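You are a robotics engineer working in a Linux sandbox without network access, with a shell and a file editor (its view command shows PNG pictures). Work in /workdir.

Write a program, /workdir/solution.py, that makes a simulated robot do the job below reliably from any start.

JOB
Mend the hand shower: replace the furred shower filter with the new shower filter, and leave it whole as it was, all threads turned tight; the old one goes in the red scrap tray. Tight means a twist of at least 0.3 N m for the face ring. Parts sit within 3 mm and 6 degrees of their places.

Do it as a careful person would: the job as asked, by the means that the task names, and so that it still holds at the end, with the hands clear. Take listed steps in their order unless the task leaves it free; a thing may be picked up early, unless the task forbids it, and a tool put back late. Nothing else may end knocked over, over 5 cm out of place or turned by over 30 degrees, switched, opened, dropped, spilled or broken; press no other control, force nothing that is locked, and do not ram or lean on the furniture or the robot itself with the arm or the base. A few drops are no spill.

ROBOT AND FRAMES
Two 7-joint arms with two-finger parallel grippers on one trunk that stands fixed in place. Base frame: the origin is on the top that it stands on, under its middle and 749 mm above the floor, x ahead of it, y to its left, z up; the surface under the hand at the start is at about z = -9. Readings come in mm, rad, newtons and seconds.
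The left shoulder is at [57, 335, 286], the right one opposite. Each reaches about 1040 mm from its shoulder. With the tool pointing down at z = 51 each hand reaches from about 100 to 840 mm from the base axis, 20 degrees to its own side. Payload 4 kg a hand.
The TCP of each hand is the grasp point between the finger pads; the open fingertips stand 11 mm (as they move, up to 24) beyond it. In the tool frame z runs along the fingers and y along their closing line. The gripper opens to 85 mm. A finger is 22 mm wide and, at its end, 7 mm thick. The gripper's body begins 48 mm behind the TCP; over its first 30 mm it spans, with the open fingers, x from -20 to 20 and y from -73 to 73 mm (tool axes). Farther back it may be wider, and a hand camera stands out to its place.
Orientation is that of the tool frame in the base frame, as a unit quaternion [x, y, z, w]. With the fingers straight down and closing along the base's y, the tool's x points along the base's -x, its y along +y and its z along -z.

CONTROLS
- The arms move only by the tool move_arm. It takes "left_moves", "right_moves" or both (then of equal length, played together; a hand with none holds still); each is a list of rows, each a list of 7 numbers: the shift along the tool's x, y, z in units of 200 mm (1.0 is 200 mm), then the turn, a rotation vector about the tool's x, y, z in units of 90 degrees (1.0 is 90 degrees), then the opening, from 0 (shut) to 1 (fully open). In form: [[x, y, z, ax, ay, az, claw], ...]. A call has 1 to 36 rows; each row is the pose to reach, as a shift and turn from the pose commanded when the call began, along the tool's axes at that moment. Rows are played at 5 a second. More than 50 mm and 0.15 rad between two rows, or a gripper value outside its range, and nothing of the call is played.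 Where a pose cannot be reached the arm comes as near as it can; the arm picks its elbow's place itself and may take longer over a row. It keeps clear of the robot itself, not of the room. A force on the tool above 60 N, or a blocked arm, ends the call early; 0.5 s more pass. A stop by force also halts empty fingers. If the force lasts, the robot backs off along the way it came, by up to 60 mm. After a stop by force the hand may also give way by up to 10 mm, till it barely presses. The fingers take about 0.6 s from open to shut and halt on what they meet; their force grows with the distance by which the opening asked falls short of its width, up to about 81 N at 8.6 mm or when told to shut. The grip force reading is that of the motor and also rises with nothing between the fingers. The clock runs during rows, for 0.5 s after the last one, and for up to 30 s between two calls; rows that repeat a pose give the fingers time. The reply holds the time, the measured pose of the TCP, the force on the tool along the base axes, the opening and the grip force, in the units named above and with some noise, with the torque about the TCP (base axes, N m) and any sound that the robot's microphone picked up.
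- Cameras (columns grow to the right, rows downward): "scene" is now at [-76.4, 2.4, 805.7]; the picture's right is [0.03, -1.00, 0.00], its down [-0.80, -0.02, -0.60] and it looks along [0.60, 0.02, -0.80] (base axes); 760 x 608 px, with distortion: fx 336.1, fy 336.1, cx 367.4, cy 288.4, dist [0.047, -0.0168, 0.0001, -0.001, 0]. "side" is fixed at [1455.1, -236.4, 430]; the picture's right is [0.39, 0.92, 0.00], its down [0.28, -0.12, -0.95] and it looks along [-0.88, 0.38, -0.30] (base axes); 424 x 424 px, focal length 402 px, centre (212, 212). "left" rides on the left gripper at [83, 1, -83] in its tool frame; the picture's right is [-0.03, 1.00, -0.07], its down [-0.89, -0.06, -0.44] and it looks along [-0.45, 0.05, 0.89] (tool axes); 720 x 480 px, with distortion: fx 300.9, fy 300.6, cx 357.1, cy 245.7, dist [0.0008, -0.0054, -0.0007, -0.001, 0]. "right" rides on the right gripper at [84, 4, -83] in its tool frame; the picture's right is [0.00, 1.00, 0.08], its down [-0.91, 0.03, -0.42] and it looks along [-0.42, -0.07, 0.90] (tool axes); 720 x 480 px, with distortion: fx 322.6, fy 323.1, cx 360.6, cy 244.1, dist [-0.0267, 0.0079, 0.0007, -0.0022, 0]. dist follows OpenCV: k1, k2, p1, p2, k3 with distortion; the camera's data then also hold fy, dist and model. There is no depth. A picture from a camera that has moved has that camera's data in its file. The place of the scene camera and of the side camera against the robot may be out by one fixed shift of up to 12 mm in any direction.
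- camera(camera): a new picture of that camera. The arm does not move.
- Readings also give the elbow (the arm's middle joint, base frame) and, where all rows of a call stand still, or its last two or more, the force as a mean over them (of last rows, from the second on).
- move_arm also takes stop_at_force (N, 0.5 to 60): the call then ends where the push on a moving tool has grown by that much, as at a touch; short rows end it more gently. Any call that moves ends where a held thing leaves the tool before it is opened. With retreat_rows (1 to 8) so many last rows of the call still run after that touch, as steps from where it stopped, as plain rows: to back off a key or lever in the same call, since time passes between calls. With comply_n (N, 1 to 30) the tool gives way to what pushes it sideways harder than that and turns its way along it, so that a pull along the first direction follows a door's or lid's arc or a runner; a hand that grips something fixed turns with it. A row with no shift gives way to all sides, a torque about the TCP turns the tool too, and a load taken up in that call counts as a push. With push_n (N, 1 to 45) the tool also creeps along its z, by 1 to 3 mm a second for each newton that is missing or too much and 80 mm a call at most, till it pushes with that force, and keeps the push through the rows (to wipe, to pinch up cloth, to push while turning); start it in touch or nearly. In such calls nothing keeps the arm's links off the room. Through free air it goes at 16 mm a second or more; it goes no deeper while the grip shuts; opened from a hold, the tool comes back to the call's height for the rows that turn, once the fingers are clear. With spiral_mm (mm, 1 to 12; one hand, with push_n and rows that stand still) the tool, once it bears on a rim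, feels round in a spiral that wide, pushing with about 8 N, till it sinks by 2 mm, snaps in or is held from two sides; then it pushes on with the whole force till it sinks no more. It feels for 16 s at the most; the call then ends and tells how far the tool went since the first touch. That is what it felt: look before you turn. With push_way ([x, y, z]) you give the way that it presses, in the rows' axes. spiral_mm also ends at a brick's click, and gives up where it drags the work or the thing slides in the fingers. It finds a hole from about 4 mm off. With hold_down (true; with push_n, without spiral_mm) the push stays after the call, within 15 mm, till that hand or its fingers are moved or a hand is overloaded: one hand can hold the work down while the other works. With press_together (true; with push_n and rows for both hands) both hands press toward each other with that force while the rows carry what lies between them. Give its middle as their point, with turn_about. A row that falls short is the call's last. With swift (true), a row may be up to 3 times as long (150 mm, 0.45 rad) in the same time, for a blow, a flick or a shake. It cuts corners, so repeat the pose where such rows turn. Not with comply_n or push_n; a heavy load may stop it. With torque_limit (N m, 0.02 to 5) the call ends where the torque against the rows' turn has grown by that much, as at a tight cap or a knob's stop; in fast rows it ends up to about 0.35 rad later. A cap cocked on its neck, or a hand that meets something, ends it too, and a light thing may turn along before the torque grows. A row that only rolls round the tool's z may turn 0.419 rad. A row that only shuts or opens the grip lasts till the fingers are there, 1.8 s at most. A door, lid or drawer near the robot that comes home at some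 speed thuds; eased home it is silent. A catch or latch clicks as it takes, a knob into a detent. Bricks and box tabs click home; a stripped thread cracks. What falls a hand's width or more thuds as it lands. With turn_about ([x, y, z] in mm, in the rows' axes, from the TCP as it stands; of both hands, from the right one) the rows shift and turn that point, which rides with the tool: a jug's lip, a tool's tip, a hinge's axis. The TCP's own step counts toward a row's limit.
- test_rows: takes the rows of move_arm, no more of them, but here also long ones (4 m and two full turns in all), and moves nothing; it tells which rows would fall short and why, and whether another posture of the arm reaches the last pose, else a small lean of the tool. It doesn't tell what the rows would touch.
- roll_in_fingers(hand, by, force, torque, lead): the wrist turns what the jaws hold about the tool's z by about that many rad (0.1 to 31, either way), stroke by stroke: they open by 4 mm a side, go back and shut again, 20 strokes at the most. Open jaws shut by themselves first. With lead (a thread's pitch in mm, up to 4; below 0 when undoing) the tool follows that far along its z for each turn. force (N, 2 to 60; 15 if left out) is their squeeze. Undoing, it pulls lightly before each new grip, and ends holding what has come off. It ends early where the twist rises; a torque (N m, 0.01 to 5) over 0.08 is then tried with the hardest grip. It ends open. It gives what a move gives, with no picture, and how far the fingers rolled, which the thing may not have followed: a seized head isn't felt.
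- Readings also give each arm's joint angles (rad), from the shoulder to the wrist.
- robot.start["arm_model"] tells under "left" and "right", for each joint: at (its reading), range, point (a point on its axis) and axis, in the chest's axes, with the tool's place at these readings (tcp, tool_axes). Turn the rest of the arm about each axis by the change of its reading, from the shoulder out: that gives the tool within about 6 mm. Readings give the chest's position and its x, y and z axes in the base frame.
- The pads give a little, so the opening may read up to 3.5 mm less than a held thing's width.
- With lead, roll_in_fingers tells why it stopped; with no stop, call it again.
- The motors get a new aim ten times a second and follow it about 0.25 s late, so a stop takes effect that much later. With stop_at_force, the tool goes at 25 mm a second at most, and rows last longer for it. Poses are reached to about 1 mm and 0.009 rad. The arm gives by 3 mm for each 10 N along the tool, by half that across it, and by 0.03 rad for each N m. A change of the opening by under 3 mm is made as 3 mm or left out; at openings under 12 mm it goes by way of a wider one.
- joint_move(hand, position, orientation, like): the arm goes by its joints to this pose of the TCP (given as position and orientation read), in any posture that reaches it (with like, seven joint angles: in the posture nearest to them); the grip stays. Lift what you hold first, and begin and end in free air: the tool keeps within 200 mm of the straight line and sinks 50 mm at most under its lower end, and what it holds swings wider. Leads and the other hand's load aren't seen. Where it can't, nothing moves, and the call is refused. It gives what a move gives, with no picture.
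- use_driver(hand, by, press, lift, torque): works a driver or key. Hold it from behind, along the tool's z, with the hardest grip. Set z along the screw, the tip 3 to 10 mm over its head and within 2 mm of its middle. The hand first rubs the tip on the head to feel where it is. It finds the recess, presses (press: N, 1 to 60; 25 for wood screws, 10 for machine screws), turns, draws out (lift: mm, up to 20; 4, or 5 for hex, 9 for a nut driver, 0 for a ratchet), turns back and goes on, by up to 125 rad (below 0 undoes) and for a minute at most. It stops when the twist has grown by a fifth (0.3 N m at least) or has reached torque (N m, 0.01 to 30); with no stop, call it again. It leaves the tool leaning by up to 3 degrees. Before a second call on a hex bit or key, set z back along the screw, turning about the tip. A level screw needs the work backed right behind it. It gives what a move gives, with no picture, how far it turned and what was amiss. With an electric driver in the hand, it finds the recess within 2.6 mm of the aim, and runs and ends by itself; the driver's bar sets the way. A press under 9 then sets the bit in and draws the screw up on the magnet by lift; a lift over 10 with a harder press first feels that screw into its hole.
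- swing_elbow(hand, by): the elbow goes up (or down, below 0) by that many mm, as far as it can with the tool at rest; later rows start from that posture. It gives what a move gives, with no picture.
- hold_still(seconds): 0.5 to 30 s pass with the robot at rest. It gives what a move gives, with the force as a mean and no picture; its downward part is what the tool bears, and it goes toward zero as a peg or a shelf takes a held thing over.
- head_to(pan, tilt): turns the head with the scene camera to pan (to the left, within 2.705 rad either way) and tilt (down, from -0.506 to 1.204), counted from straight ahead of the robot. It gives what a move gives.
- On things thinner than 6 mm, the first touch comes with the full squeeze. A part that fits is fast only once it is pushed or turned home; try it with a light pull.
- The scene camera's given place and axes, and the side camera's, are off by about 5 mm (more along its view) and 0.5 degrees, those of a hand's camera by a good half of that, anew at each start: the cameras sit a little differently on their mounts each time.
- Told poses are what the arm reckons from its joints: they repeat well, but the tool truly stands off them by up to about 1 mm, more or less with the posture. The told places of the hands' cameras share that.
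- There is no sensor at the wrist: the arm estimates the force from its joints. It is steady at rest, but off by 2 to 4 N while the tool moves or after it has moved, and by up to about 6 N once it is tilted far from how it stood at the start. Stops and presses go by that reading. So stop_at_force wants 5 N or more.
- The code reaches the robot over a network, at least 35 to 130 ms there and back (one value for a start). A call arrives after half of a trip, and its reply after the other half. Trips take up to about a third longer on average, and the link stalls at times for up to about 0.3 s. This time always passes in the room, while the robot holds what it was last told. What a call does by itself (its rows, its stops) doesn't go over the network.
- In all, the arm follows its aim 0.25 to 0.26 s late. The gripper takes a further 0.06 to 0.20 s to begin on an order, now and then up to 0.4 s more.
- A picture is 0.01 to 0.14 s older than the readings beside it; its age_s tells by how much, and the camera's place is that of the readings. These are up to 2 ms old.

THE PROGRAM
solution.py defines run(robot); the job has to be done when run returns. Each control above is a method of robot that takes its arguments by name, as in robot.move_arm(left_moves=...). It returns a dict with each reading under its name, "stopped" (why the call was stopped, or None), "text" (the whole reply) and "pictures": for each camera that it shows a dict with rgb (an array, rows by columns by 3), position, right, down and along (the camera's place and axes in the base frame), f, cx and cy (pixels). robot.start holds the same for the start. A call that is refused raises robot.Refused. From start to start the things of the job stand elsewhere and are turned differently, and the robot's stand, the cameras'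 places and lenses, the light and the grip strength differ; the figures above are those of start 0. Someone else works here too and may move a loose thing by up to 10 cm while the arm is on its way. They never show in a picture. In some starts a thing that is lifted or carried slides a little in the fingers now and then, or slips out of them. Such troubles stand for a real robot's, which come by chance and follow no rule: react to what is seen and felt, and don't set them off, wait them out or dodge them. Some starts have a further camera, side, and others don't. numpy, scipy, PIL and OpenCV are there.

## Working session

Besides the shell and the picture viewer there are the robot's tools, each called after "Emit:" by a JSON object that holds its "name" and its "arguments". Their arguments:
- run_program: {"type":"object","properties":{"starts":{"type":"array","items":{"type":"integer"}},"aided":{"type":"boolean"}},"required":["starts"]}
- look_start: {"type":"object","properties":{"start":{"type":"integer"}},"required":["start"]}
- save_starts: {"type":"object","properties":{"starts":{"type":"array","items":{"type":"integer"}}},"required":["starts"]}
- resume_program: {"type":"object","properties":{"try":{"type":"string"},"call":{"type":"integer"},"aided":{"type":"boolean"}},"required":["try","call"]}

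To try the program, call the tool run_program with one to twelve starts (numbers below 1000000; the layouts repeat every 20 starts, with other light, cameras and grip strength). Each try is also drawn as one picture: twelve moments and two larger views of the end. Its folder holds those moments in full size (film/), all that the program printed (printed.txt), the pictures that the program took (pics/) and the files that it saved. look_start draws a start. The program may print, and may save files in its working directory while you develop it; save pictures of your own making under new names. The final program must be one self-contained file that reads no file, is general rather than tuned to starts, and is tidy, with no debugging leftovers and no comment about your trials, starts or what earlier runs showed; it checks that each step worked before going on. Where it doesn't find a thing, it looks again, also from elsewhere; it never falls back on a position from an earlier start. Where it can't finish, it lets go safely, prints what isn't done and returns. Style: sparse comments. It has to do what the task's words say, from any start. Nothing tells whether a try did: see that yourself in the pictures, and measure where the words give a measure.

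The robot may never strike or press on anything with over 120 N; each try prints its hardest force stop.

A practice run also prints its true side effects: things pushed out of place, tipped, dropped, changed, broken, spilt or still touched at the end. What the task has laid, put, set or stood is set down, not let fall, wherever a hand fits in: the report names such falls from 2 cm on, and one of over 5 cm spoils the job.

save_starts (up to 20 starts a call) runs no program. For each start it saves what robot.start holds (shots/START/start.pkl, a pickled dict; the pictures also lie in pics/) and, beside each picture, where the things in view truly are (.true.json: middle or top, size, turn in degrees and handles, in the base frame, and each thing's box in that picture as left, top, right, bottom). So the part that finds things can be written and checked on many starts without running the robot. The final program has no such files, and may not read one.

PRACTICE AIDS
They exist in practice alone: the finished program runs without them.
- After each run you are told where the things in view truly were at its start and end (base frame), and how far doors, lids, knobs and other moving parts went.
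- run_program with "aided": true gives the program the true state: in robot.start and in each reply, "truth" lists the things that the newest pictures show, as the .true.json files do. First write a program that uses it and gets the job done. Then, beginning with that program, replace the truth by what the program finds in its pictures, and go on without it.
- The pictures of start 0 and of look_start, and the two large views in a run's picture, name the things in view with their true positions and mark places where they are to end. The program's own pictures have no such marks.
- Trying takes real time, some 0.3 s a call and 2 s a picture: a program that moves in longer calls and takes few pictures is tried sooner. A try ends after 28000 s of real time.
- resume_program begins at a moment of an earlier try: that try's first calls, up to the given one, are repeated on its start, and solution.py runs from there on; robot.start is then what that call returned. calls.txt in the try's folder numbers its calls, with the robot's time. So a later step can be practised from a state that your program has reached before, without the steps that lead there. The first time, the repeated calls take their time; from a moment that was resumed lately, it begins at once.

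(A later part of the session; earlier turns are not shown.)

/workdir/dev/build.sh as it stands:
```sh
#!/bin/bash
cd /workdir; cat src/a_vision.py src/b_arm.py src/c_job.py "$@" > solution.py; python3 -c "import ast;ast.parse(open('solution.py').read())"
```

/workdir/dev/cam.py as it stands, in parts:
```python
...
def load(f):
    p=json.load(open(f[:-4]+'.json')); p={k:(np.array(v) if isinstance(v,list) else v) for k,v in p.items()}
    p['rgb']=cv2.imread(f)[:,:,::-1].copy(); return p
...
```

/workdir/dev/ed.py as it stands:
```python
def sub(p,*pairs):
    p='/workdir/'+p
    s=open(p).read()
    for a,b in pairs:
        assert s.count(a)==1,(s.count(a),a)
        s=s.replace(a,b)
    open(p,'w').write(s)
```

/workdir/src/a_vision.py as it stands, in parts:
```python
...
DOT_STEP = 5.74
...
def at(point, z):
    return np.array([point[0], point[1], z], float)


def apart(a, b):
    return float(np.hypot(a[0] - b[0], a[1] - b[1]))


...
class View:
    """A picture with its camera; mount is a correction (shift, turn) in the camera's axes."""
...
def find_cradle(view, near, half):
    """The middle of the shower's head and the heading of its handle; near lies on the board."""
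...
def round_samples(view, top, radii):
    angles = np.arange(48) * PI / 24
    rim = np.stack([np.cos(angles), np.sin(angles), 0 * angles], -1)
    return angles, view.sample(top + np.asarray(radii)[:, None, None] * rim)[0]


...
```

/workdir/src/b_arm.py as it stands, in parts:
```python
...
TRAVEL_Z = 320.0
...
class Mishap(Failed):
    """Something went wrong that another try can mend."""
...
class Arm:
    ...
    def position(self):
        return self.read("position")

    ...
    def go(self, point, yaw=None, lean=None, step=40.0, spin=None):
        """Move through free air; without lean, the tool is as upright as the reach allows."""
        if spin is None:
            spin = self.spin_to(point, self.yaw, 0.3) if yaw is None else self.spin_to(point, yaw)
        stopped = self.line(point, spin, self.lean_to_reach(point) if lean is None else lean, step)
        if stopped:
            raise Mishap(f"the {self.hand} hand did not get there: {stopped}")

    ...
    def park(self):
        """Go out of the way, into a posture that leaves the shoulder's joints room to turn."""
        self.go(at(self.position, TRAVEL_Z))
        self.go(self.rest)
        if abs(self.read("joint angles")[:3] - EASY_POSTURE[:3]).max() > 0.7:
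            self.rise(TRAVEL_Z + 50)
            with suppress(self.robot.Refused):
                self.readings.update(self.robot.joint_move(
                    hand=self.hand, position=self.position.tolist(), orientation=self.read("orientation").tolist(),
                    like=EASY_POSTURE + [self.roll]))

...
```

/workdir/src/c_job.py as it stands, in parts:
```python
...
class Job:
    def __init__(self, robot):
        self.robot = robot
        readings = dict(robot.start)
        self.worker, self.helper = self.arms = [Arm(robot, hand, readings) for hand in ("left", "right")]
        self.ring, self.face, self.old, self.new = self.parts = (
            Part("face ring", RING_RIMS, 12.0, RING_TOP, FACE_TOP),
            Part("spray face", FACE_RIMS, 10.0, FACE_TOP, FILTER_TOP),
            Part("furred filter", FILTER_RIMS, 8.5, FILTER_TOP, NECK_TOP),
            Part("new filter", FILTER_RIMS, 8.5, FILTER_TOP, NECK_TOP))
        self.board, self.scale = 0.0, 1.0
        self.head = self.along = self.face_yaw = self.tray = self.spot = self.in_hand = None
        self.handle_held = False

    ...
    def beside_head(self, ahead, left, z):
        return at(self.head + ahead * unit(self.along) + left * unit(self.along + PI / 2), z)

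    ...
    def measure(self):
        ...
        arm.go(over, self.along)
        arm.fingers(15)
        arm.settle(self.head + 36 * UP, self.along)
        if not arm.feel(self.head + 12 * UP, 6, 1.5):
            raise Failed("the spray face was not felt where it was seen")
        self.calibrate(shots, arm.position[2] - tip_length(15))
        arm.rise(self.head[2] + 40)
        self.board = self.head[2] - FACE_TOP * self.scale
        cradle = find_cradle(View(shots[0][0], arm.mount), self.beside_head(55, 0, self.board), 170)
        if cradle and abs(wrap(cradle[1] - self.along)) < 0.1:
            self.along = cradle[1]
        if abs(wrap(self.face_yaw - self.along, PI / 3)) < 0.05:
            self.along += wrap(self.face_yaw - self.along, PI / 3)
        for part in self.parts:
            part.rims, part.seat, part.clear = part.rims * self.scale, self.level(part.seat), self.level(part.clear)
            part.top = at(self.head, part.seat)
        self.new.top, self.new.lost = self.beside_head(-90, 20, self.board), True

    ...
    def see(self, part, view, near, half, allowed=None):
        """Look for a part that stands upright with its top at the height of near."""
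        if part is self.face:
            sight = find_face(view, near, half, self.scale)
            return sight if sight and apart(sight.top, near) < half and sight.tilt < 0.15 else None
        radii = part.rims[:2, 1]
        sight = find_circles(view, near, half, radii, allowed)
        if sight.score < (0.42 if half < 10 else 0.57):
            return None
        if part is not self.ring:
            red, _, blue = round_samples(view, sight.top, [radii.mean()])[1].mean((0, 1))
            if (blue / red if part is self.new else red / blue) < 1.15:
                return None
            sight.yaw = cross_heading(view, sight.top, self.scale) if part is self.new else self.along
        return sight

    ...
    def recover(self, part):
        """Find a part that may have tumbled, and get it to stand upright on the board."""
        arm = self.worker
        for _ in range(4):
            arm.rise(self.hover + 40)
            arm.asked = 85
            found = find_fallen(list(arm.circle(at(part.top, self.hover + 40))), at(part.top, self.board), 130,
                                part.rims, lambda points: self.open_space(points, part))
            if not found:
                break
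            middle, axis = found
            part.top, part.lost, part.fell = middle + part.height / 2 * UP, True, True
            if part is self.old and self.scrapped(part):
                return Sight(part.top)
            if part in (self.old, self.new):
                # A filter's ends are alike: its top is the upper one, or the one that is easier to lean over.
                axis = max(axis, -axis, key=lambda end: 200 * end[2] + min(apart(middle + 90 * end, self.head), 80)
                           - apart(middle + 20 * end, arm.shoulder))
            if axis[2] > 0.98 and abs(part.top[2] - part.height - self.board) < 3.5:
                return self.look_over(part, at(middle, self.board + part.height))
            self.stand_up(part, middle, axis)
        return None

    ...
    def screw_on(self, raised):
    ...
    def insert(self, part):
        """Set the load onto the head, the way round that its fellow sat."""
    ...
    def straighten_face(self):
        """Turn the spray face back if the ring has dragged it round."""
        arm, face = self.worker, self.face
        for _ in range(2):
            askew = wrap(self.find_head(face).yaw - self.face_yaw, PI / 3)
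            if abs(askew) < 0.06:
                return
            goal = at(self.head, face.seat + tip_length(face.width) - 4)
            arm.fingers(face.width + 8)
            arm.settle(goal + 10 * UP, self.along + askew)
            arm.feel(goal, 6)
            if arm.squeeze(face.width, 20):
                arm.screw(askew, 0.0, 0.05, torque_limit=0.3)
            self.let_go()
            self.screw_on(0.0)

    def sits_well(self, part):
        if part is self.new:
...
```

```bash
cd /workdir && python3 - <<'EOF'
import sys; sys.path.insert(0,'dev')
from ed import sub
sub('src/b_arm.py',("""        self.go(at(self.position, TRAVEL_Z))
        self.go(self.rest)
""","""        if self.position[2] < TRAVEL_Z - 20:
            self.go(at(self.position, TRAVEL_Z))
        self.go(self.rest)
"""))
sub('src/c_job.py',
("""self.face_yaw = self.tray = self.spot""","""self.face_yaw = self.white = self.tray = self.spot"""),
("""        cradle = find_cradle(View(shots[0][0], arm.mount), self.beside_head(55, 0, self.board), 170)
""","""        view = View(shots[0][0], arm.mount)
        self.white = round_samples(view, self.head, [1.5 * DOT_STEP])[1].mean((0, 1))
        cradle = find_cradle(view, self.beside_head(55, 0, self.board), 170)
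"""),
("""        if sight.score < (0.42 if half < 10 else 0.57):
            return None
""","""        expected = not part.lost and apart(sight.top, near) < 4.5
        if sight.score < (0.38 if expected else 0.57):
            return None
"""),
("""[1].mean((0, 1))
            if (blue / red if part is self.new else red / blue) < 1.15:
""","""[1].mean((0, 1)) / self.white
            if (red < 0.95 * blue) != (part is self.new):
"""),
("""        for _ in range(2):
            askew""","""        for _ in range(4):
            askew"""),
("""            self.screw_on(0.0)
""","""            self.screw_on(0.0)
        raise Mishap("the spray face stays askew")
"""))
EOF
dev/build.sh dev/log.py; df -h /workdir | tail -1; du -sh runs shots
```

```text
/dev/vda        252G  4.4G   77G   6% /
2.8G	runs
225M	shots
```

Emit:
{"name": "save_starts", "arguments": {"starts": [200,201,202,203,204,205,206,207,208,209,210,211,212,213,214,215,216,217,218,219]}}

```text
shots/200: start.pkl, pics/000_scene.true.json, pics/000_right.true.json, pics/000_left.true.json, pics/000_side.true.json
shots/201: start.pkl, pics/000_scene.true.json, pics/000_right.true.json, pics/000_left.true.json, pics/000_side.true.json
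shots/202: start.pkl, pics/000_scene.true.json, pics/000_right.true.json, pics/000_left.true.json, pics/000_side.true.json
shots/203: start.pkl, pics/000_scene.true.json, pics/000_right.true.json, pics/000_left.true.json, pics/000_side.true.json
shots/204: start.pkl, pics/000_scene.true.json, pics/000_right.true.json, pics/000_left.true.json, pics/000_side.true.json
shots/205: start.pkl, pics/000_scene.true.json, pics/000_right.true.json, pics/000_left.true.json, pics/000_side.true.json
shots/206: start.pkl, pics/000_scene.true.json, pics/000_right.true.json, pics/000_left.true.json, pics/000_side.true.json
shots/207: start.pkl, pics/000_scene.true.json, pics/000_right.true.json, pics/000_left.true.json, pics/000_side.true.json
shots/208: start.pkl, pics/000_scene.true.json, pics/000_right.true.json, pics/000_left.true.json, pics/000_side.true.json
shots/209: start.pkl, pics/000_scene.true.json, pics/000_right.true.json, pics/000_left.true.json, pics/000_side.true.json
shots/210: start.pkl, pics/000_scene.true.json, pics/000_right.true.json, pics/000_left.true.json, pics/000_side.true.json
shots/211: start.pkl, pics/000_scene.true.json, pics/000_right.true.json, pics/000_left.true.json, pics/000_side.true.json
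shots/212: start.pkl, pics/000_scene.true.json, pics/000_right.true.json, pics/000_left.true.json, pics/000_side.true.json
shots/213: start.pkl, pics/000_scene.true.json, pics/000_right.true.json, pics/000_left.true.json, pics/000_side.true.json
shots/214: start.pkl, pics/000_scene.true.json, pics/000_right.true.json, pics/000_left.true.json, pics/000_side.true.json
shots/215: start.pkl, pics/000_scene.true.json, pics/000_right.true.json, pics/000_left.true.json, pics/000_side.true.json
shots/216: start.pkl, pics/000_scene.true.json, pics/000_right.true.json, pics/000_left.true.json, pics/000_side.true.json
shots/217: start.pkl, pics/000_scene.true.json, pics/000_right.true.json, pics/000_left.true.json, pics/000_side.true.json
shots/218: start.pkl, pics/000_scene.true.json, pics/000_right.true.json, pics/000_left.true.json, pics/000_side.true.json
shots/219: start.pkl, pics/000_scene.true.json, pics/000_right.true.json, pics/000_left.true.json, pics/000_side.true.json
```

Emit:
{"name": "save_starts", "arguments": {"starts": [220,221,222,223,224,225,226,227,228,229,230,231,232,233,234,235,236,237,238,239]}}

```text
shots/220: start.pkl, pics/000_scene.true.json, pics/000_right.true.json, pics/000_left.true.json, pics/000_side.true.json
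shots/221: start.pkl, pics/000_scene.true.json, pics/000_right.true.json, pics/000_left.true.json, pics/000_side.true.json
shots/222: start.pkl, pics/000_scene.true.json, pics/000_right.true.json, pics/000_left.true.json, pics/000_side.true.json
shots/223: start.pkl, pics/000_scene.true.json, pics/000_right.true.json, pics/000_left.true.json, pics/000_side.true.json
shots/224: start.pkl, pics/000_scene.true.json, pics/000_right.true.json, pics/000_left.true.json, pics/000_side.true.json
shots/225: start.pkl, pics/000_scene.true.json, pics/000_right.true.json, pics/000_left.true.json, pics/000_side.true.json
shots/226: start.pkl, pics/000_scene.true.json, pics/000_right.true.json, pics/000_left.true.json, pics/000_side.true.json
shots/227: start.pkl, pics/000_scene.true.json, pics/000_right.true.json, pics/000_left.true.json, pics/000_side.true.json
shots/228: start.pkl, pics/000_scene.true.json, pics/000_right.true.json, pics/000_left.true.json, pics/000_side.true.json
shots/229: start.pkl, pics/000_scene.true.json, pics/000_right.true.json, pics/000_left.true.json, pics/000_side.true.json
shots/230: start.pkl, pics/000_scene.true.json, pics/000_right.true.json, pics/000_left.true.json, pics/000_side.true.json
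shots/231: start.pkl, pics/000_scene.true.json, pics/000_right.true.json, pics/000_left.true.json, pics/000_side.true.json
shots/232: start.pkl, pics/000_scene.true.json, pics/000_right.true.json, pics/000_left.true.json, pics/000_side.true.json
shots/233: start.pkl, pics/000_scene.true.json, pics/000_right.true.json, pics/000_left.true.json, pics/000_side.true.json
shots/234: start.pkl, pics/000_scene.true.json, pics/000_right.true.json, pics/000_left.true.json, pics/000_side.true.json
shots/235: start.pkl, pics/000_scene.true.json, pics/000_right.true.json, pics/000_left.true.json, pics/000_side.true.json
shots/236: start.pkl, pics/000_scene.true.json, pics/000_right.true.json, pics/000_left.true.json, pics/000_side.true.json
shots/237: start.pkl, pics/000_scene.true.json, pics/000_right.true.json, pics/000_left.true.json, pics/000_side.true.json
shots/238: start.pkl, pics/000_scene.true.json, pics/000_right.true.json, pics/000_left.true.json, pics/000_side.true.json
shots/239: start.pkl, pics/000_scene.true.json, pics/000_right.true.json, pics/000_left.true.json, pics/000_side.true.json
```

Emit:
{"name": "save_starts", "arguments": {"starts": [240,241,242,243,244,245,246,247,248,249,250,251,252,253,254,255,256,257,258,259]}}

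```text
shots/240: start.pkl, pics/000_scene.true.json, pics/000_right.true.json, pics/000_left.true.json, pics/000_side.true.json
shots/241: start.pkl, pics/000_scene.true.json, pics/000_right.true.json, pics/000_left.true.json, pics/000_side.true.json
shots/242: start.pkl, pics/000_scene.true.json, pics/000_right.true.json, pics/000_left.true.json, pics/000_side.true.json
shots/243: start.pkl, pics/000_scene.true.json, pics/000_right.true.json, pics/000_left.true.json, pics/000_side.true.json
shots/244: start.pkl, pics/000_scene.true.json, pics/000_right.true.json, pics/000_left.true.json, pics/000_side.true.json
shots/245: start.pkl, pics/000_scene.true.json, pics/000_right.true.json, pics/000_left.true.json, pics/000_side.true.json
shots/246: start.pkl, pics/000_scene.true.json, pics/000_right.true.json, pics/000_left.true.json, pics/000_side.true.json
shots/247: start.pkl, pics/000_scene.true.json, pics/000_right.true.json, pics/000_left.true.json, pics/000_side.true.json
shots/248: start.pkl, pics/000_scene.true.json, pics/000_right.true.json, pics/000_left.true.json, pics/000_side.true.json
shots/249: start.pkl, pics/000_scene.true.json, pics/000_right.true.json, pics/000_left.true.json, pics/000_side.true.json
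shots/250: start.pkl, pics/000_scene.true.json, pics/000_right.true.json, pics/000_left.true.json, pics/000_side.true.json
shots/251: start.pkl, pics/000_scene.true.json, pics/000_right.true.json, pics/000_left.true.json, pics/000_side.true.json
shots/252: start.pkl, pics/000_scene.true.json, pics/000_right.true.json, pics/000_left.true.json, pics/000_side.true.json
shots/253: start.pkl, pics/000_scene.true.json, pics/000_right.true.json, pics/000_left.true.json, pics/000_side.true.json
shots/254: start.pkl, pics/000_scene.true.json, pics/000_right.true.json, pics/000_left.true.json, pics/000_side.true.json
shots/255: start.pkl, pics/000_scene.true.json, pics/000_right.true.json, pics/000_left.true.json, pics/000_side.true.json
shots/256: start.pkl, pics/000_scene.true.json, pics/000_right.true.json, pics/000_left.true.json, pics/000_side.true.json
shots/257: start.pkl, pics/000_scene.true.json, pics/000_right.true.json, pics/000_left.true.json, pics/000_side.true.json
shots/258: start.pkl, pics/000_scene.true.json, pics/000_right.true.json, pics/000_left.true.json, pics/000_side.true.json
shots/259: start.pkl, pics/000_scene.true.json, pics/000_right.true.json, pics/000_left.true.json, pics/000_side.true.json
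```

Emit:
{"name": "save_starts", "arguments": {"starts": [260,261,262,263,264,265,266,267,268,269,270,271,272,273,274,275,276,277,278,279]}}

```text
shots/260: start.pkl, pics/000_scene.true.json, pics/000_right.true.json, pics/000_left.true.json, pics/000_side.true.json
shots/261: start.pkl, pics/000_scene.true.json, pics/000_right.true.json, pics/000_left.true.json, pics/000_side.true.json
shots/262: start.pkl, pics/000_scene.true.json, pics/000_right.true.json, pics/000_left.true.json, pics/000_side.true.json
shots/263: start.pkl, pics/000_scene.true.json, pics/000_right.true.json, pics/000_left.true.json, pics/000_side.true.json
shots/264: start.pkl, pics/000_scene.true.json, pics/000_right.true.json, pics/000_left.true.json, pics/000_side.true.json
shots/265: start.pkl, pics/000_scene.true.json, pics/000_right.true.json, pics/000_left.true.json, pics/000_side.true.json
shots/266: start.pkl, pics/000_scene.true.json, pics/000_right.true.json, pics/000_left.true.json, pics/000_side.true.json
shots/267: start.pkl, pics/000_scene.true.json, pics/000_right.true.json, pics/000_left.true.json, pics/000_side.true.json
shots/268: start.pkl, pics/000_scene.true.json, pics/000_right.true.json, pics/000_left.true.json, pics/000_side.true.json
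shots/269: start.pkl, pics/000_scene.true.json, pics/000_right.true.json, pics/000_left.true.json, pics/000_side.true.json
shots/270: start.pkl, pics/000_scene.true.json, pics/000_right.true.json, pics/000_left.true.json, pics/000_side.true.json
shots/271: start.pkl, pics/000_scene.true.json, pics/000_right.true.json, pics/000_left.true.json, pics/000_side.true.json
shots/272: start.pkl, pics/000_scene.true.json, pics/000_right.true.json, pics/000_left.true.json, pics/000_side.true.json
shots/273: start.pkl, pics/000_scene.true.json, pics/000_right.true.json, pics/000_left.true.json, pics/000_side.true.json
shots/274: start.pkl, pics/000_scene.true.json, pics/000_right.true.json, pics/000_left.true.json, pics/000_side.true.json
shots/275: start.pkl, pics/000_scene.true.json, pics/000_right.true.json, pics/000_left.true.json, pics/000_side.true.json
shots/276: start.pkl, pics/000_scene.true.json, pics/000_right.true.json, pics/000_left.true.json, pics/000_side.true.json
shots/277: start.pkl, pics/000_scene.true.json, pics/000_right.true.json, pics/000_left.true.json, pics/000_side.true.json
shots/278: start.pkl, pics/000_scene.true.json, pics/000_right.true.json, pics/000_left.true.json, pics/000_side.true.json
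shots/279: start.pkl, pics/000_scene.true.json, pics/000_right.true.json, pics/000_left.true.json, pics/000_side.true.json
```

Emit:
{"name": "save_starts", "arguments": {"starts": [280,281,282,283,284,285,286,287,288,289,290,291,292,293,294,295,296,297,298,299]}}

```text
shots/280: start.pkl, pics/000_scene.true.json, pics/000_right.true.json, pics/000_left.true.json, pics/000_side.true.json
shots/281: start.pkl, pics/000_scene.true.json, pics/000_right.true.json, pics/000_left.true.json, pics/000_side.true.json
shots/282: start.pkl, pics/000_scene.true.json, pics/000_right.true.json, pics/000_left.true.json, pics/000_side.true.json
shots/283: start.pkl, pics/000_scene.true.json, pics/000_right.true.json, pics/000_left.true.json, pics/000_side.true.json
shots/284: start.pkl, pics/000_scene.true.json, pics/000_right.true.json, pics/000_left.true.json, pics/000_side.true.json
shots/285: start.pkl, pics/000_scene.true.json, pics/000_right.true.json, pics/000_left.true.json, pics/000_side.true.json
shots/286: start.pkl, pics/000_scene.true.json, pics/000_right.true.json, pics/000_left.true.json, pics/000_side.true.json
shots/287: start.pkl, pics/000_scene.true.json, pics/000_right.true.json, pics/000_left.true.json, pics/000_side.true.json
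shots/288: start.pkl, pics/000_scene.true.json, pics/000_right.true.json, pics/000_left.true.json, pics/000_side.true.json
shots/289: start.pkl, pics/000_scene.true.json, pics/000_right.true.json, pics/000_left.true.json, pics/000_side.true.json
shots/290: start.pkl, pics/000_scene.true.json, pics/000_right.true.json, pics/000_left.true.json, pics/000_side.true.json
shots/291: start.pkl, pics/000_scene.true.json, pics/000_right.true.json, pics/000_left.true.json, pics/000_side.true.json
shots/292: start.pkl, pics/000_scene.true.json, pics/000_right.true.json, pics/000_left.true.json, pics/000_side.true.json
shots/293: start.pkl, pics/000_scene.true.json, pics/000_right.true.json, pics/000_left.true.json, pics/000_side.true.json
shots/294: start.pkl, pics/000_scene.true.json, pics/000_right.true.json, pics/000_left.true.json, pics/000_side.true.json
shots/295: start.pkl, pics/000_scene.true.json, pics/000_right.true.json, pics/000_left.true.json, pics/000_side.true.json
shots/296: start.pkl, pics/000_scene.true.json, pics/000_right.true.json, pics/000_left.true.json, pics/000_side.true.json
shots/297: start.pkl, pics/000_scene.true.json, pics/000_right.true.json, pics/000_left.true.json, pics/000_side.true.json
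shots/298: start.pkl, pics/000_scene.true.json, pics/000_right.true.json, pics/000_left.true.json, pics/000_side.true.json
shots/299: start.pkl, pics/000_scene.true.json, pics/000_right.true.json, pics/000_left.true.json, pics/000_side.true.json
```

```bash
cd /workdir && grep -n "self.white\|expected\|stays askew\|TRAVEL_Z - 20" src/*.py; cat dev/t_coarse.py
```

```text
src/b_arm.py:190:        if self.position[2] < TRAVEL_Z - 20:
src/c_job.py:45:        self.head = self.along = self.face_yaw = self.white = self.tray = self.spot = self.in_hand = None
src/c_job.py:150:        self.white = round_samples(view, self.head, [1.5 * DOT_STEP])[1].mean((0, 1))
src/c_job.py:183:        expected = not part.lost and apart(sight.top, near) < 4.5
src/c_job.py:184:        if sight.score < (0.38 if expected else 0.57):
src/c_job.py:187:            red, _, blue = round_samples(view, sight.top, [radii.mean()])[1].mean((0, 1)) / self.white
src/c_job.py:646:        raise Mishap("the spray face stays askew")
import sys,pickle,json; sys.path.insert(0,'src'); sys.path.insert(0,'dev')
from a_vision import *
import cam,glob
for d in sorted(glob.glob('shots/*'),key=lambda s:int(s[6:])):
    s=pickle.load(open(f'{d}/start.pkl','rb'))
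    seen={}
    for c in glob.glob(f'{d}/pics/*.true.json'):
        for o in json.load(open(c))['things']:
            o.setdefault('centre',o.get('top')); seen.setdefault(o['name'],o)
    out=[d]
    for c in ['scene','left','right']:
        v=View(s['pictures'][c]); r=find_cradle(v,np.array([500,0,0.]),500); t=find_tray(v,np.array([500,0,0.]),500)
        f=seen['spray face']
        out.append('%-34s'%('%s %s'%(None if r is None else ((r[0]-f['centre'])[:2].round(0).tolist(),round(np.degrees(r[1])-f['yaw'])), None if t is None else (t.top-seen['red scrap tray']['centre'])[:2].round())))
    print(*out)
```

```bash
cd /workdir && cat > dev/extremes.py <<'EOF'
import glob,pickle,numpy as np,cv2
hand={}
for f in glob.glob('runs/0[34]*/state_*.pkl')+glob.glob('runs/01[68]*/state_*.pkl'):
    k=int(f.split('start')[1].split('/')[0])%20
    if k not in hand: hand[k]=pickle.load(open(f,'rb'))['hand']
S={}
for d in glob.glob('shots/*'):
    n=int(d[6:]); s=pickle.load(open(d+'/start.pkl','rb'))
    for tag,c in (('hand',hand[n%20]),('scene','scene')):
        im=s['pictures'][c]['rgb'].astype(np.float32); m=im.reshape(-1,3).mean(0); g=im.mean(2)
        hp=g-cv2.GaussianBlur(g,(0,0),1.0); lp=cv2.GaussianBlur(g,(0,0),1.0)-cv2.GaussianBlur(g,(0,0),3.0)
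        S[n,tag]=[np.log(m.mean()),np.log(m[0]/m[2]),np.log(m[1]**2/m[0]/m[2])/2,np.log(np.median(abs(hp))),np.log(np.percentile(abs(hp),99.5)/np.percentile(abs(lp),99.5))]
for tag in ('hand','scene'):
    ns=sorted(n for n,t in S if t==tag); A=np.array([S[n,tag] for n in ns]); ns=np.array(ns)
    for k in range(20): A[ns%20==k]-=A[ns%20==k].mean(0)
    for j,name in enumerate(['bright','red/blue','green','noise','sharp']):
        o=A[:,j].argsort(); print(tag,name,[(int(ns[i]),round(float(A[i,j]),2)) for i in [*o[:4],*o[-4:]]])
EOF
python3 dev/extremes.py
```

```text
hand bright [(265, -0.27), (217, -0.26), (200, -0.26), (257, -0.23), (283, 0.22), (277, 0.26), (219, 0.28), (237, 0.31)]
hand red/blue [(209, -0.19), (204, -0.15), (255, -0.12), (13, -0.12), (9, 0.15), (276, 0.15), (202, 0.16), (292, 0.21)]
hand green [(289, -0.1), (281, -0.1), (253, -0.09), (15, -0.09), (279, 0.08), (210, 0.08), (269, 0.09), (232, 0.1)]
hand noise [(266, -0.67), (262, -0.59), (243, -0.57), (8, -0.56), (278, 0.57), (222, 0.59), (235, 0.64), (270, 0.71)]
hand sharp [(239, -0.57), (262, -0.54), (272, -0.46), (266, -0.45), (292, 0.4), (19, 0.44), (237, 0.5), (13, 0.51)]
scene bright [(275, -0.24), (217, -0.21), (225, -0.19), (239, -0.18), (245, 0.18), (295, 0.19), (261, 0.19), (7, 0.21)]
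scene red/blue [(242, -0.21), (237, -0.17), (13, -0.15), (267, -0.14), (248, 0.14), (222, 0.16), (245, 0.16), (235, 0.16)]
scene green [(221, -0.09), (7, -0.08), (39, -0.07), (202, -0.07), (250, 0.06), (287, 0.06), (290, 0.07), (204, 0.07)]
scene noise [(20, -0.53), (299, -0.51), (225, -0.5), (241, -0.5), (258, 0.52), (272, 0.55), (261, 0.58), (15, 0.63)]
scene sharp [(208, -0.42), (267, -0.38), (273, -0.35), (235, -0.29), (217, 0.29), (246, 0.32), (261, 0.33), (25, 0.33)]
```

Emit:
{"name": "run_program", "arguments": {"starts": [71,265,217,237,209,292,289,232,270,235,239,262]}}

```text
start 71: the program ran to its end; ended at 532 s after 374 calls; force stops 0; side effects: none; picture: runs/050_start71/film.png
truly, at the start (base frame, mm): new shower filter middle [438.0, 131.0, 11.0], turned 41.0 degrees; spray face middle [448.0, 62.0, 51.0], turned 8.0 degrees; face ring middle [448.0, 62.0, 43.0], turned 8.0 degrees; red scrap tray top [675.0, 163.0, 5.0], turned 67.0 degrees; hand shower body middle [518.0, 72.0, 27.0], turned 8.0 degrees; shower repair board middle [470.0, 102.0, 15.0], turned 8.0 degrees; red scrap tray middle [675.0, 163.0, 12.0], turned 67.0 degrees; hand shower leaflet middle [734.0, 436.0, 126.0], turned 7.0 degrees
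truly, at the end (base frame, mm): new shower filter middle [448.0, 62.0, 44.0], turned -80.0 degrees; spray face middle [448.0, 62.0, 51.0], turned 8.0 degrees; face ring middle [448.0, 62.0, 43.0], turned 111.0 degrees; furred shower filter middle [675.0, 164.0, 15.0], turned 24.0 degrees; red scrap tray top [675.0, 164.0, 5.0], turned 67.0 degrees; hand shower leaflet middle [734.0, 436.0, 126.0], turned 7.0 degrees; red scrap tray middle [675.0, 164.0, 12.0], turned 67.0 degrees; shower repair board middle [470.0, 103.0, 15.0], turned 8.0 degrees; hand shower body middle [518.0, 72.0, 27.0], turned 8.0 degrees
The hand shower is mended.

start 265: the program ran to its end; ended at 603 s after 424 calls; force stops 0; side effects: none; picture: runs/050_start265/film.png
truly, at the start (base frame, mm): new shower filter middle [475.0, 68.0, 15.0], turned 144.0 degrees; spray face middle [535.0, -49.0, 57.0], turned 3.0 degrees; face ring middle [535.0, -49.0, 48.0], turned 3.0 degrees; red scrap tray top [770.0, 35.0, 8.0], turned 18.0 degrees; shampoo dispenser bottle middle [454.0, 277.0, 62.0], turned -162.0 degrees; hand shower body middle [609.0, -46.0, 32.0], turned 3.0 degrees; shower repair board middle [562.0, -9.0, 19.0], turned 3.0 degrees
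truly, at the end (base frame, mm): new shower filter middle [533.0, -50.0, 49.0], turned 96.0 degrees; spray face middle [533.0, -49.0, 57.0], turned 2.0 degrees; face ring middle [534.0, -49.0, 48.0], turned -132.0 degrees; furred shower filter middle [769.0, 34.0, 18.0], turned 17.0 degrees; red scrap tray top [770.0, 34.0, 8.0], turned 18.0 degrees; shampoo dispenser bottle middle [454.0, 277.0, 62.0], turned -162.0 degrees; coffee water tank middle [857.0, -333.0, 91.0], turned -161.0 degrees; hand shower leaflet middle [799.0, 279.0, 129.0], turned 4.0 degrees
The hand shower is mended.

start 217: the program ran to its end; ended at 207 s after 136 calls; force stops 0; side effects: wj shower body is still touched; picture: runs/050_start217/film.png
truly, at the start (base frame, mm): new shower filter middle [520.0, 23.0, 17.0], turned -177.0 degrees; spray face middle [521.0, -84.0, 59.0], turned -12.0 degrees; face ring middle [521.0, -84.0, 50.0], turned -12.0 degrees; red scrap tray top [790.0, -31.0, 10.0], turned 177.0 degrees; sparkling water bottle middle [553.0, -374.0, 98.0], turned -153.0 degrees; shower repair board middle [558.0, -52.0, 21.0], turned -12.0 degrees; hand shower body middle [594.0, -100.0, 34.0], turned -12.0 degrees
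truly, at the end (base frame, mm): new shower filter middle [520.0, 24.0, 17.0], turned -177.0 degrees; spray face middle [446.0, 56.0, 14.0], turned -12.0 degrees; face ring middle [420.0, -35.0, 14.0], turned 156.0 degrees; furred shower filter middle [522.0, -84.0, 51.0], turned -12.0 degrees; red scrap tray top [790.0, -31.0, 10.0], turned 177.0 degrees; hand shower body middle [595.0, -100.0, 34.0], turned -12.0 degrees; shower repair board middle [558.0, -52.0, 21.0], turned -12.0 degrees; red scrap tray middle [790.0, -31.0, 17.0], turned 177.0 degrees; sparkling water bottle middle [553.0, -374.0, 98.0], turned -153.0 degrees; hand shower leaflet middle [920.0, 159.0, 131.0], turned -11.0 degrees
#125 the right hand did not get there: it fell short of [446.  56.  68.]
Stopped: the right hand did not get there: it fell short of [446.  56. 105.]. Not done: take the spray face off; put the furred filter in the scrap tray; put the new filter in; put the spray face back; screw the face ring on tight.

start 237: the program ran to its end; ended at 205 s after 130 calls; force stops 0; side effects: wj shower body is still touched; picture: runs/050_start237/film.png
truly, at the start (base frame, mm): new shower filter middle [520.0, 23.0, 17.0], turned -177.0 degrees; spray face middle [521.0, -84.0, 59.0], turned -12.0 degrees; face ring middle [521.0, -84.0, 50.0], turned -12.0 degrees; red scrap tray top [790.0, -31.0, 10.0], turned 177.0 degrees; sparkling water bottle middle [553.0, -374.0, 98.0], turned -153.0 degrees; hand shower body middle [594.0, -100.0, 34.0], turned -12.0 degrees
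truly, at the end (base frame, mm): new shower filter middle [520.0, 23.0, 17.0], turned -177.0 degrees; spray face middle [438.0, 31.0, 14.0], turned -13.0 degrees; face ring middle [413.0, -61.0, 14.0], turned 156.0 degrees; furred shower filter middle [520.0, -83.0, 52.0], turned -13.0 degrees; red scrap tray top [790.0, -32.0, 10.0], turned 177.0 degrees; hand shower body middle [593.0, -100.0, 34.0], turned -13.0 degrees; shower repair board middle [558.0, -52.0, 21.0], turned -12.0 degrees; red scrap tray middle [790.0, -32.0, 17.0], turned 177.0 degrees; sparkling water bottle middle [553.0, -374.0, 98.0], turned -153.0 degrees; hand shower leaflet middle [920.0, 159.0, 131.0], turned -11.0 degrees
#124 the right hand did not get there: it fell short of [438.  31. 105.]
Stopped: the right hand did not get there: it fell short of [438.  31. 105.]. Not done: take the spray face off; put the furred filter in the scrap tray; put the new filter in; put the spray face back; screw the face ring on tight.

start 209: the program ran to its end; ended at 497 s after 346 calls; force stops 0; side effects: none; picture: runs/050_start209/film.png
truly, at the start (base frame, mm): new shower filter middle [442.0, 55.0, 15.0], turned 155.0 degrees; spray face middle [508.0, -67.0, 56.0], turned -8.0 degrees; face ring middle [508.0, -67.0, 48.0], turned -8.0 degrees; red scrap tray top [756.0, -34.0, 9.0], turned -48.0 degrees; hand shower body middle [580.0, -76.0, 32.0], turned -8.0 degrees; china tooth beaker middle [500.0, 268.0, 42.0], turned 146.0 degrees; shower repair board middle [541.0, -33.0, 19.0], turned -8.0 degrees
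truly, at the end (base frame, mm): new shower filter middle [509.0, -66.0, 49.0], turned 172.0 degrees; spray face middle [509.0, -66.0, 56.0], turned -8.0 degrees; face ring middle [509.0, -66.0, 48.0], turned -99.0 degrees; furred shower filter middle [756.0, -33.0, 19.0], turned 11.0 degrees; red scrap tray top [756.0, -33.0, 9.0], turned -48.0 degrees; china tooth beaker middle [500.0, 268.0, 42.0], turned 146.0 degrees; hand shower body middle [580.0, -76.0, 32.0], turned -8.0 degrees
The hand shower is mended.

start 292: the program ran to its end; ended at 512 s after 351 calls; force stops 0; side effects: none; picture: runs/050_start292/film.png
truly, at the start (base frame, mm): new shower filter middle [502.0, 130.0, 11.0], turned -32.0 degrees; spray face middle [550.0, 42.0, 54.0], turned 8.0 degrees; face ring middle [550.0, 42.0, 46.0], turned 8.0 degrees; red scrap tray top [785.0, 179.0, 4.0], turned -6.0 degrees; hand shower body middle [626.0, 52.0, 29.0], turned 8.0 degrees; shower repair board middle [574.0, 85.0, 15.0], turned 8.0 degrees
truly, at the end (base frame, mm): new shower filter middle [548.0, 41.0, 47.0], turned 4.0 degrees; spray face middle [548.0, 41.0, 54.0], turned 8.0 degrees; face ring middle [548.0, 41.0, 46.0], turned 21.0 degrees; furred shower filter middle [791.0, 168.0, 15.0], turned 15.0 degrees; red scrap tray top [785.0, 179.0, 4.0], turned -6.0 degrees
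The hand shower is mended.

start 289: the program ran to its end; ended at 482 s after 346 calls; force stops 0; side effects: none; picture: runs/050_start289/film.png
truly, at the start (base frame, mm): new shower filter middle [442.0, 55.0, 15.0], turned 155.0 degrees; spray face middle [508.0, -66.0, 56.0], turned -8.0 degrees; face ring middle [508.0, -66.0, 48.0], turned -8.0 degrees; red scrap tray top [756.0, -33.0, 9.0], turned -48.0 degrees; china tooth beaker middle [500.0, 268.0, 42.0], turned 146.0 degrees; hand shower body middle [580.0, -76.0, 32.0], turned -8.0 degrees; shower repair board middle [541.0, -33.0, 19.0], turned -8.0 degrees
truly, at the end (base frame, mm): new shower filter middle [506.0, -65.0, 49.0], turned 175.0 degrees; spray face middle [506.0, -65.0, 56.0], turned -6.0 degrees; face ring middle [506.0, -66.0, 48.0], turned -87.0 degrees; furred shower filter middle [754.0, -23.0, 19.0], turned 9.0 degrees; red scrap tray top [756.0, -33.0, 9.0], turned -48.0 degrees; china tooth beaker middle [500.0, 268.0, 42.0], turned 146.0 degrees; hand shower body middle [578.0, -76.0, 32.0], turned -8.0 degrees
The hand shower is mended.

start 232: the program ran to its end; ended at 604 s after 445 calls; force stops 0; side effects: none; picture: runs/050_start232/film.png
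truly, at the start (base frame, mm): new shower filter middle [502.0, 130.0, 11.0], turned -32.0 degrees; spray face middle [550.0, 42.0, 54.0], turned 8.0 degrees; face ring middle [550.0, 42.0, 46.0], turned 8.0 degrees; red scrap tray top [785.0, 179.0, 4.0], turned -6.0 degrees; hand shower body middle [626.0, 52.0, 29.0], turned 8.0 degrees; shower repair board middle [574.0, 85.0, 15.0], turned 8.0 degrees
truly, at the end (base frame, mm): new shower filter middle [550.0, 43.0, 47.0], turned -80.0 degrees; spray face middle [549.0, 42.0, 54.0], turned 7.0 degrees; face ring middle [550.0, 42.0, 46.0], turned 23.0 degrees; furred shower filter middle [787.0, 179.0, 15.0], turned 22.0 degrees; red scrap tray top [785.0, 179.0, 4.0], turned -6.0 degrees
The hand shower is mended.

start 270: the program ran to its end; ended at 542 s after 361 calls; force stops 0; side effects: none; picture: runs/050_start270/film.png
truly, at the start (base frame, mm): new shower filter middle [387.0, 66.0, 11.0], turned 70.0 degrees; spray face middle [516.0, 26.0, 54.0], turned 11.0 degrees; face ring middle [516.0, 26.0, 45.0], turned 11.0 degrees; red scrap tray top [742.0, 182.0, 4.0], turned -25.0 degrees; hand shower body middle [591.0, 40.0, 28.0], turned 11.0 degrees; shower repair board middle [538.0, 71.0, 14.0], turned 11.0 degrees
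truly, at the end (base frame, mm): new shower filter middle [515.0, 26.0, 46.0], turned 11.0 degrees; spray face middle [516.0, 26.0, 54.0], turned 10.0 degrees; face ring middle [516.0, 26.0, 45.0], turned 47.0 degrees; furred shower filter middle [740.0, 173.0, 14.0], turned 25.0 degrees; red scrap tray top [742.0, 182.0, 4.0], turned -25.0 degrees; hand shower leaflet middle [768.0, 399.0, 124.0], turned 12.0 degrees
#237 the face ring is no longer where it was seen
The hand shower is mended.

start 235: the program ran to its end; ended at 541 s after 361 calls; force stops 0; side effects: none; picture: runs/050_start235/film.png
truly, at the start (base frame, mm): new shower filter middle [250.0, -21.0, 13.0], turned -125.0 degrees; spray face middle [421.0, 4.0, 54.0], turned 11.0 degrees; face ring middle [421.0, 4.0, 46.0], turned 11.0 degrees; red scrap tray top [634.0, 125.0, 7.0], turned 170.0 degrees; bin liner roll middle [326.0, 325.0, 80.0], turned 108.0 degrees; hand shower leaflet middle [705.0, 383.0, 128.0], turned 10.0 degrees; hand shower body middle [492.0, 17.0, 30.0], turned 11.0 degrees; red scrap tray middle [634.0, 125.0, 13.0], turned 170.0 degrees; shower repair board middle [442.0, 46.0, 17.0], turned 11.0 degrees
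truly, at the end (base frame, mm): new shower filter middle [421.0, 4.0, 47.0], turned -167.0 degrees; spray face middle [421.0, 4.0, 54.0], turned 10.0 degrees; face ring middle [421.0, 4.0, 46.0], turned 113.0 degrees; furred shower filter middle [633.0, 125.0, 17.0], turned 101.0 degrees; red scrap tray top [634.0, 125.0, 7.0], turned 170.0 degrees; bin liner roll middle [326.0, 325.0, 80.0], turned 108.0 degrees; hand shower leaflet middle [705.0, 383.0, 128.0], turned 10.0 degrees; red scrap tray middle [634.0, 125.0, 13.0], turned 170.0 degrees
#147 the furred filter slipped out of the fingers
The hand shower is mended.

start 239: the program ran to its end; ended at 678 s after 497 calls; force stops 0; side effects: none; picture: runs/050_start239/film.png
truly, at the start (base frame, mm): new shower filter middle [243.0, 70.0, 12.0], turned -160.0 degrees; spray face middle [441.0, 18.0, 55.0], turned 12.0 degrees; face ring middle [441.0, 18.0, 47.0], turned 12.0 degrees; red scrap tray top [680.0, 188.0, 5.0], turned -47.0 degrees; descaler carton middle [635.0, -240.0, 56.0], turned 120.0 degrees; hand shower body middle [516.0, 34.0, 30.0], turned 12.0 degrees; hand shower leaflet middle [659.0, 409.0, 126.0], turned 12.0 degrees; shower repair board middle [462.0, 63.0, 16.0], turned 12.0 degrees; red scrap tray middle [680.0, 188.0, 13.0], turned -47.0 degrees
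truly, at the end (base frame, mm): new shower filter middle [442.0, 18.0, 48.0], turned -167.0 degrees; spray face middle [441.0, 18.0, 55.0], turned 12.0 degrees; face ring middle [441.0, 18.0, 47.0], turned 108.0 degrees; furred shower filter middle [681.0, 187.0, 16.0], turned 28.0 degrees; red scrap tray top [680.0, 188.0, 5.0], turned -47.0 degrees; hand shower leaflet middle [659.0, 409.0, 126.0], turned 12.0 degrees; descaler carton middle [635.0, -240.0, 56.0], turned 120.0 degrees; red scrap tray middle [680.0, 188.0, 13.0], turned -47.0 degrees
The hand shower is mended.

start 262: the program ran to its end; ended at 509 s after 357 calls; force stops 0; side effects: none; picture: runs/050_start262/film.png
truly, at the start (base frame, mm): new shower filter middle [382.0, 33.0, 11.0], turned 72.0 degrees; spray face middle [485.0, -27.0, 52.0], turned 0.0 degrees; face ring middle [485.0, -27.0, 44.0], turned 0.0 degrees; red scrap tray top [713.0, 63.0, 4.0], turned 122.0 degrees; tonic bottle middle [441.0, 284.0, 68.0], turned 127.0 degrees; hand shower body middle [558.0, -27.0, 28.0], turned 0.0 degrees; shower repair board middle [513.0, 11.0, 15.0], turned 0.0 degrees; red scrap tray middle [713.0, 63.0, 11.0], turned 122.0 degrees
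truly, at the end (base frame, mm): new shower filter middle [484.0, -27.0, 45.0], turned 88.0 degrees; spray face middle [484.0, -27.0, 52.0], turned 1.0 degrees; face ring middle [484.0, -27.0, 44.0], turned -80.0 degrees; furred shower filter middle [724.0, 67.0, 15.0], turned 14.0 degrees; red scrap tray top [713.0, 62.0, 4.0], turned 122.0 degrees; tonic bottle middle [441.0, 284.0, 68.0], turned 127.0 degrees; hand shower leaflet middle [806.0, 300.0, 126.0], turned 5.0 degrees
The hand shower is mended.
```

```bash
cd /workdir && grep -E '^\s*#(11[89]|12[0-9]|13[0-6]) ' runs/050_start217/log.txt | sed 's/^ *//; s/ F\[[^]]*\] Tz[^ ]*//; s/ hand out of reach, approached as far as the arm can//' | cut -c1-220; grep -E 'move l' runs/050_start217/log.txt | tail -1; echo; grep -E '^\s*#(12[2-6]) ' runs/050_start237/log.txt | sed 's/^ *//; s/ F\[[^]]*\] Tz[^ ]*//; s/ hand out of reach, approached as far as the arm can//' | cut -c1-220; echo; grep -c 'other arm' runs/0{16,17,18,39,44,50}*/log.txt | grep -v ':0'; ls runs/050_start217/film
```

```text
#118 move r t184.8 [522.6 -84.1 79.1] [-12.4 0.2 -0.3] op43.1 gf24.5 q[0.1 0.9 -0.7 1.5 0.6 1.0 2.0] el[376 -300 562]
#119 camera right [445.0, -71.4, 159.2]
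#120 move r t186.4 [522.3 -84.2 85.1] [-12.4 0.2 -0.3] op43.1 gf24.9 q[0.1 0.9 -0.7 1.5 0.6 1.0 2.0] el[374 -301 565]
#121 move r t187.6 [522.5 -84.3 100.4] [-12.4 0.2 -0.3] op43.1 gf24.4 q[0.1 0.8 -0.7 1.5 0.6 1.0 2.0] el[368 -304 571]
#122 move r t189.1 [479.2 -3.3 99.8] [-12.5 0.1 0.2] op43.1 gf24.3 q[0.3 0.8 -0.7 1.5 0.6 1.0 1.8] el[360 -248 569]
#123 move r t190.3 [478.9 -4.3 69.0] [-12.5 -0.3 0.0] op43.1 gf24.4 q[0.3 0.9 -0.6 1.5 0.6 1.0 1.8] el[369 -240 557]
#124 move r t191.4 [454.8 40.2 67.6] [-12.5 0.2 -0.1] op43.1 gf24.7 q[0.4 0.9 -0.6 1.5 0.6 1.0 1.7] el[364 -206 549] right: row 3 (row 3: the arm would meet the other arm; sho
#125 move r t192.2 [454.8 40.1 67.9] [-12.5 0.2 -0.0] op43.1 gf25.5 q[0.4 0.9 -0.6 1.5 0.6 1.0 1.7] el[364 -207 549] right: row 1 (row 1: the arm would meet the other arm; sho
#126 move r t193.9 [454.9 40.1 69.1] [-12.5 0.2 -0.0] op43.1 gf24.9 q[0.4 0.9 -0.6 1.5 0.6 1.0 1.7] el[364 -207 550]
#127 move r t196.8 [446.5 56.6 67.7] [-12.4 -0.4 -0.1] op43.1 gf24.9 q[0.7 0.8 -0.1 1.4 0.1 0.9 2.1] el[289 -129 576]
#128 move r t200.2 [446.5 56.6 34.9] [-12.4 -0.4 -0.1] op43.1 gf24.7 q[0.7 0.9 -0.1 1.5 0.1 0.8 2.1] el[300 -120 560] stopped in row 14 (right hand): the force on the tool changed by as much as was asked; the commanded p
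#129 move r t201.6 [446.5 56.6 34.9] [-12.4 -0.4 -0.1] op54.9 gf0.1 q[0.7 0.9 -0.1 1.5 0.1 0.8 2.1] el[300 -120 560]
#130 move r t202.9 [446.0 56.5 59.7] [-12.4 -0.4 -0.1] op54.9 gf0.4 q[0.7 0.8 -0.1 1.5 0.1 0.9 2.1] el[293 -128 573]
#131 move r t203.7 [446.3 56.6 65.0] [-12.4 -0.4 -0.1] op54.9 gf0.0 q[0.7 0.8 -0.1 1.5 0.1 0.9 2.1] el[292 -130 575] right: row 1 (row 1: the arm would meet the other arm; sho
#132 move r t204.4 [446.3 56.8 66.3] [-12.4 -0.4 -0.1] op54.9 gf0.1 q[0.7 0.8 -0.1 1.4 0.1 0.9 2.1] el[291 -130 575] right: row 1 (row 1: the arm would meet the other arm; sho
#133 move r t205.2 [446.3 56.7 66.2] [-12.4 -0.4 -0.1] op54.9 gf0.1 q[0.7 0.8 -0.1 1.4 0.1 0.9 2.1] el[291 -130 575] right: row 1 (row 1: the arm would meet the other arm; sho
#134 move r t205.9 [446.2 56.7 66.2] [-12.4 -0.4 -0.1] op54.9 gf0.2 q[0.7 0.8 -0.1 1.4 0.1 0.9 2.1] el[291 -130 575] right: row 1 (row 1: the arm would meet the other arm; sho
#135 move r t206.7 [446.2 56.8 66.2] [-12.4 -0.4 -0.1] op54.9 gf0.0 q[0.7 0.8 -0.1 1.4 0.1 0.9 2.1] el[291 -130 575] right: row 1 (row 1: the arm would meet the other arm; sho
#136 move r t207.4 [446.2 56.7 66.2] [-12.4 -0.4 -0.1] op54.9 gf0.0 q[0.7 0.8 -0.1 1.4 0.1 0.9 2.1] el[291 -130 575] right: row 1 (row 1: the arm would meet the other arm; sho
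       #83 move l t145.1 [617.8 -96.5 50.2] [167.8 0.1 22.8] F[0.1 1.9 1.0] Tz-0.05 op20.7 gf52.1 q[0.4 1.1 -0.2 0.9 -0.2 1.0 -0.2] el[411 186 469]

#122 move r t199.2 [438.0 31.0 60.5] [-12.9 0.0 0.3] op54.8 gf0.0 q[0.4 0.9 -0.6 1.5 0.6 0.9 1.7] el[359 -210 557]
#123 move r t200.0 [438.2 31.0 68.7] [-12.9 0.0 0.3] op54.8 gf0.1 q[0.4 0.9 -0.6 1.5 0.6 0.9 1.7] el[356 -213 561] right: row 1 (row 1: the arm would meet the other arm; sho
#124 move r t200.8 [438.2 31.0 68.8] [-12.9 0.0 0.3] op54.8 gf0.1 q[0.4 0.9 -0.6 1.5 0.6 0.9 1.7] el[356 -213 561] right: row 1 (row 1: the arm would meet the other arm; sho
#125 move r t201.5 [438.1 31.0 68.8] [-12.9 0.0 0.3] op54.8 gf0.1 q[0.4 0.9 -0.6 1.5 0.6 0.9 1.7] el[356 -213 561] right: row 1 (row 1: the arm would meet the other arm; sho
#126 move r t202.3 [438.2 31.0 68.8] [-12.9 0.0 0.3] op54.8 gf0.0 q[0.4 0.9 -0.6 1.5 0.6 0.9 1.7] el[356 -213 561] right: row 1 (row 1: the arm would meet the other arm; sho

runs/016_start17/log.txt:1
runs/017_start17/log.txt:1
runs/039_start54/log.txt:1
runs/039_start57/log.txt:1
runs/044_start69/log.txt:2
runs/044_start74/log.txt:1
runs/050_start217/log.txt:8
runs/050_start237/log.txt:8
00_0s.png
01_15s.png
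02_32s.png
03_52s.png
04_71s.png
05_81s.png
06_100s.png
07_113s.png
08_135s.png
09_160s.png
10_178s.png
11_207s.png
```

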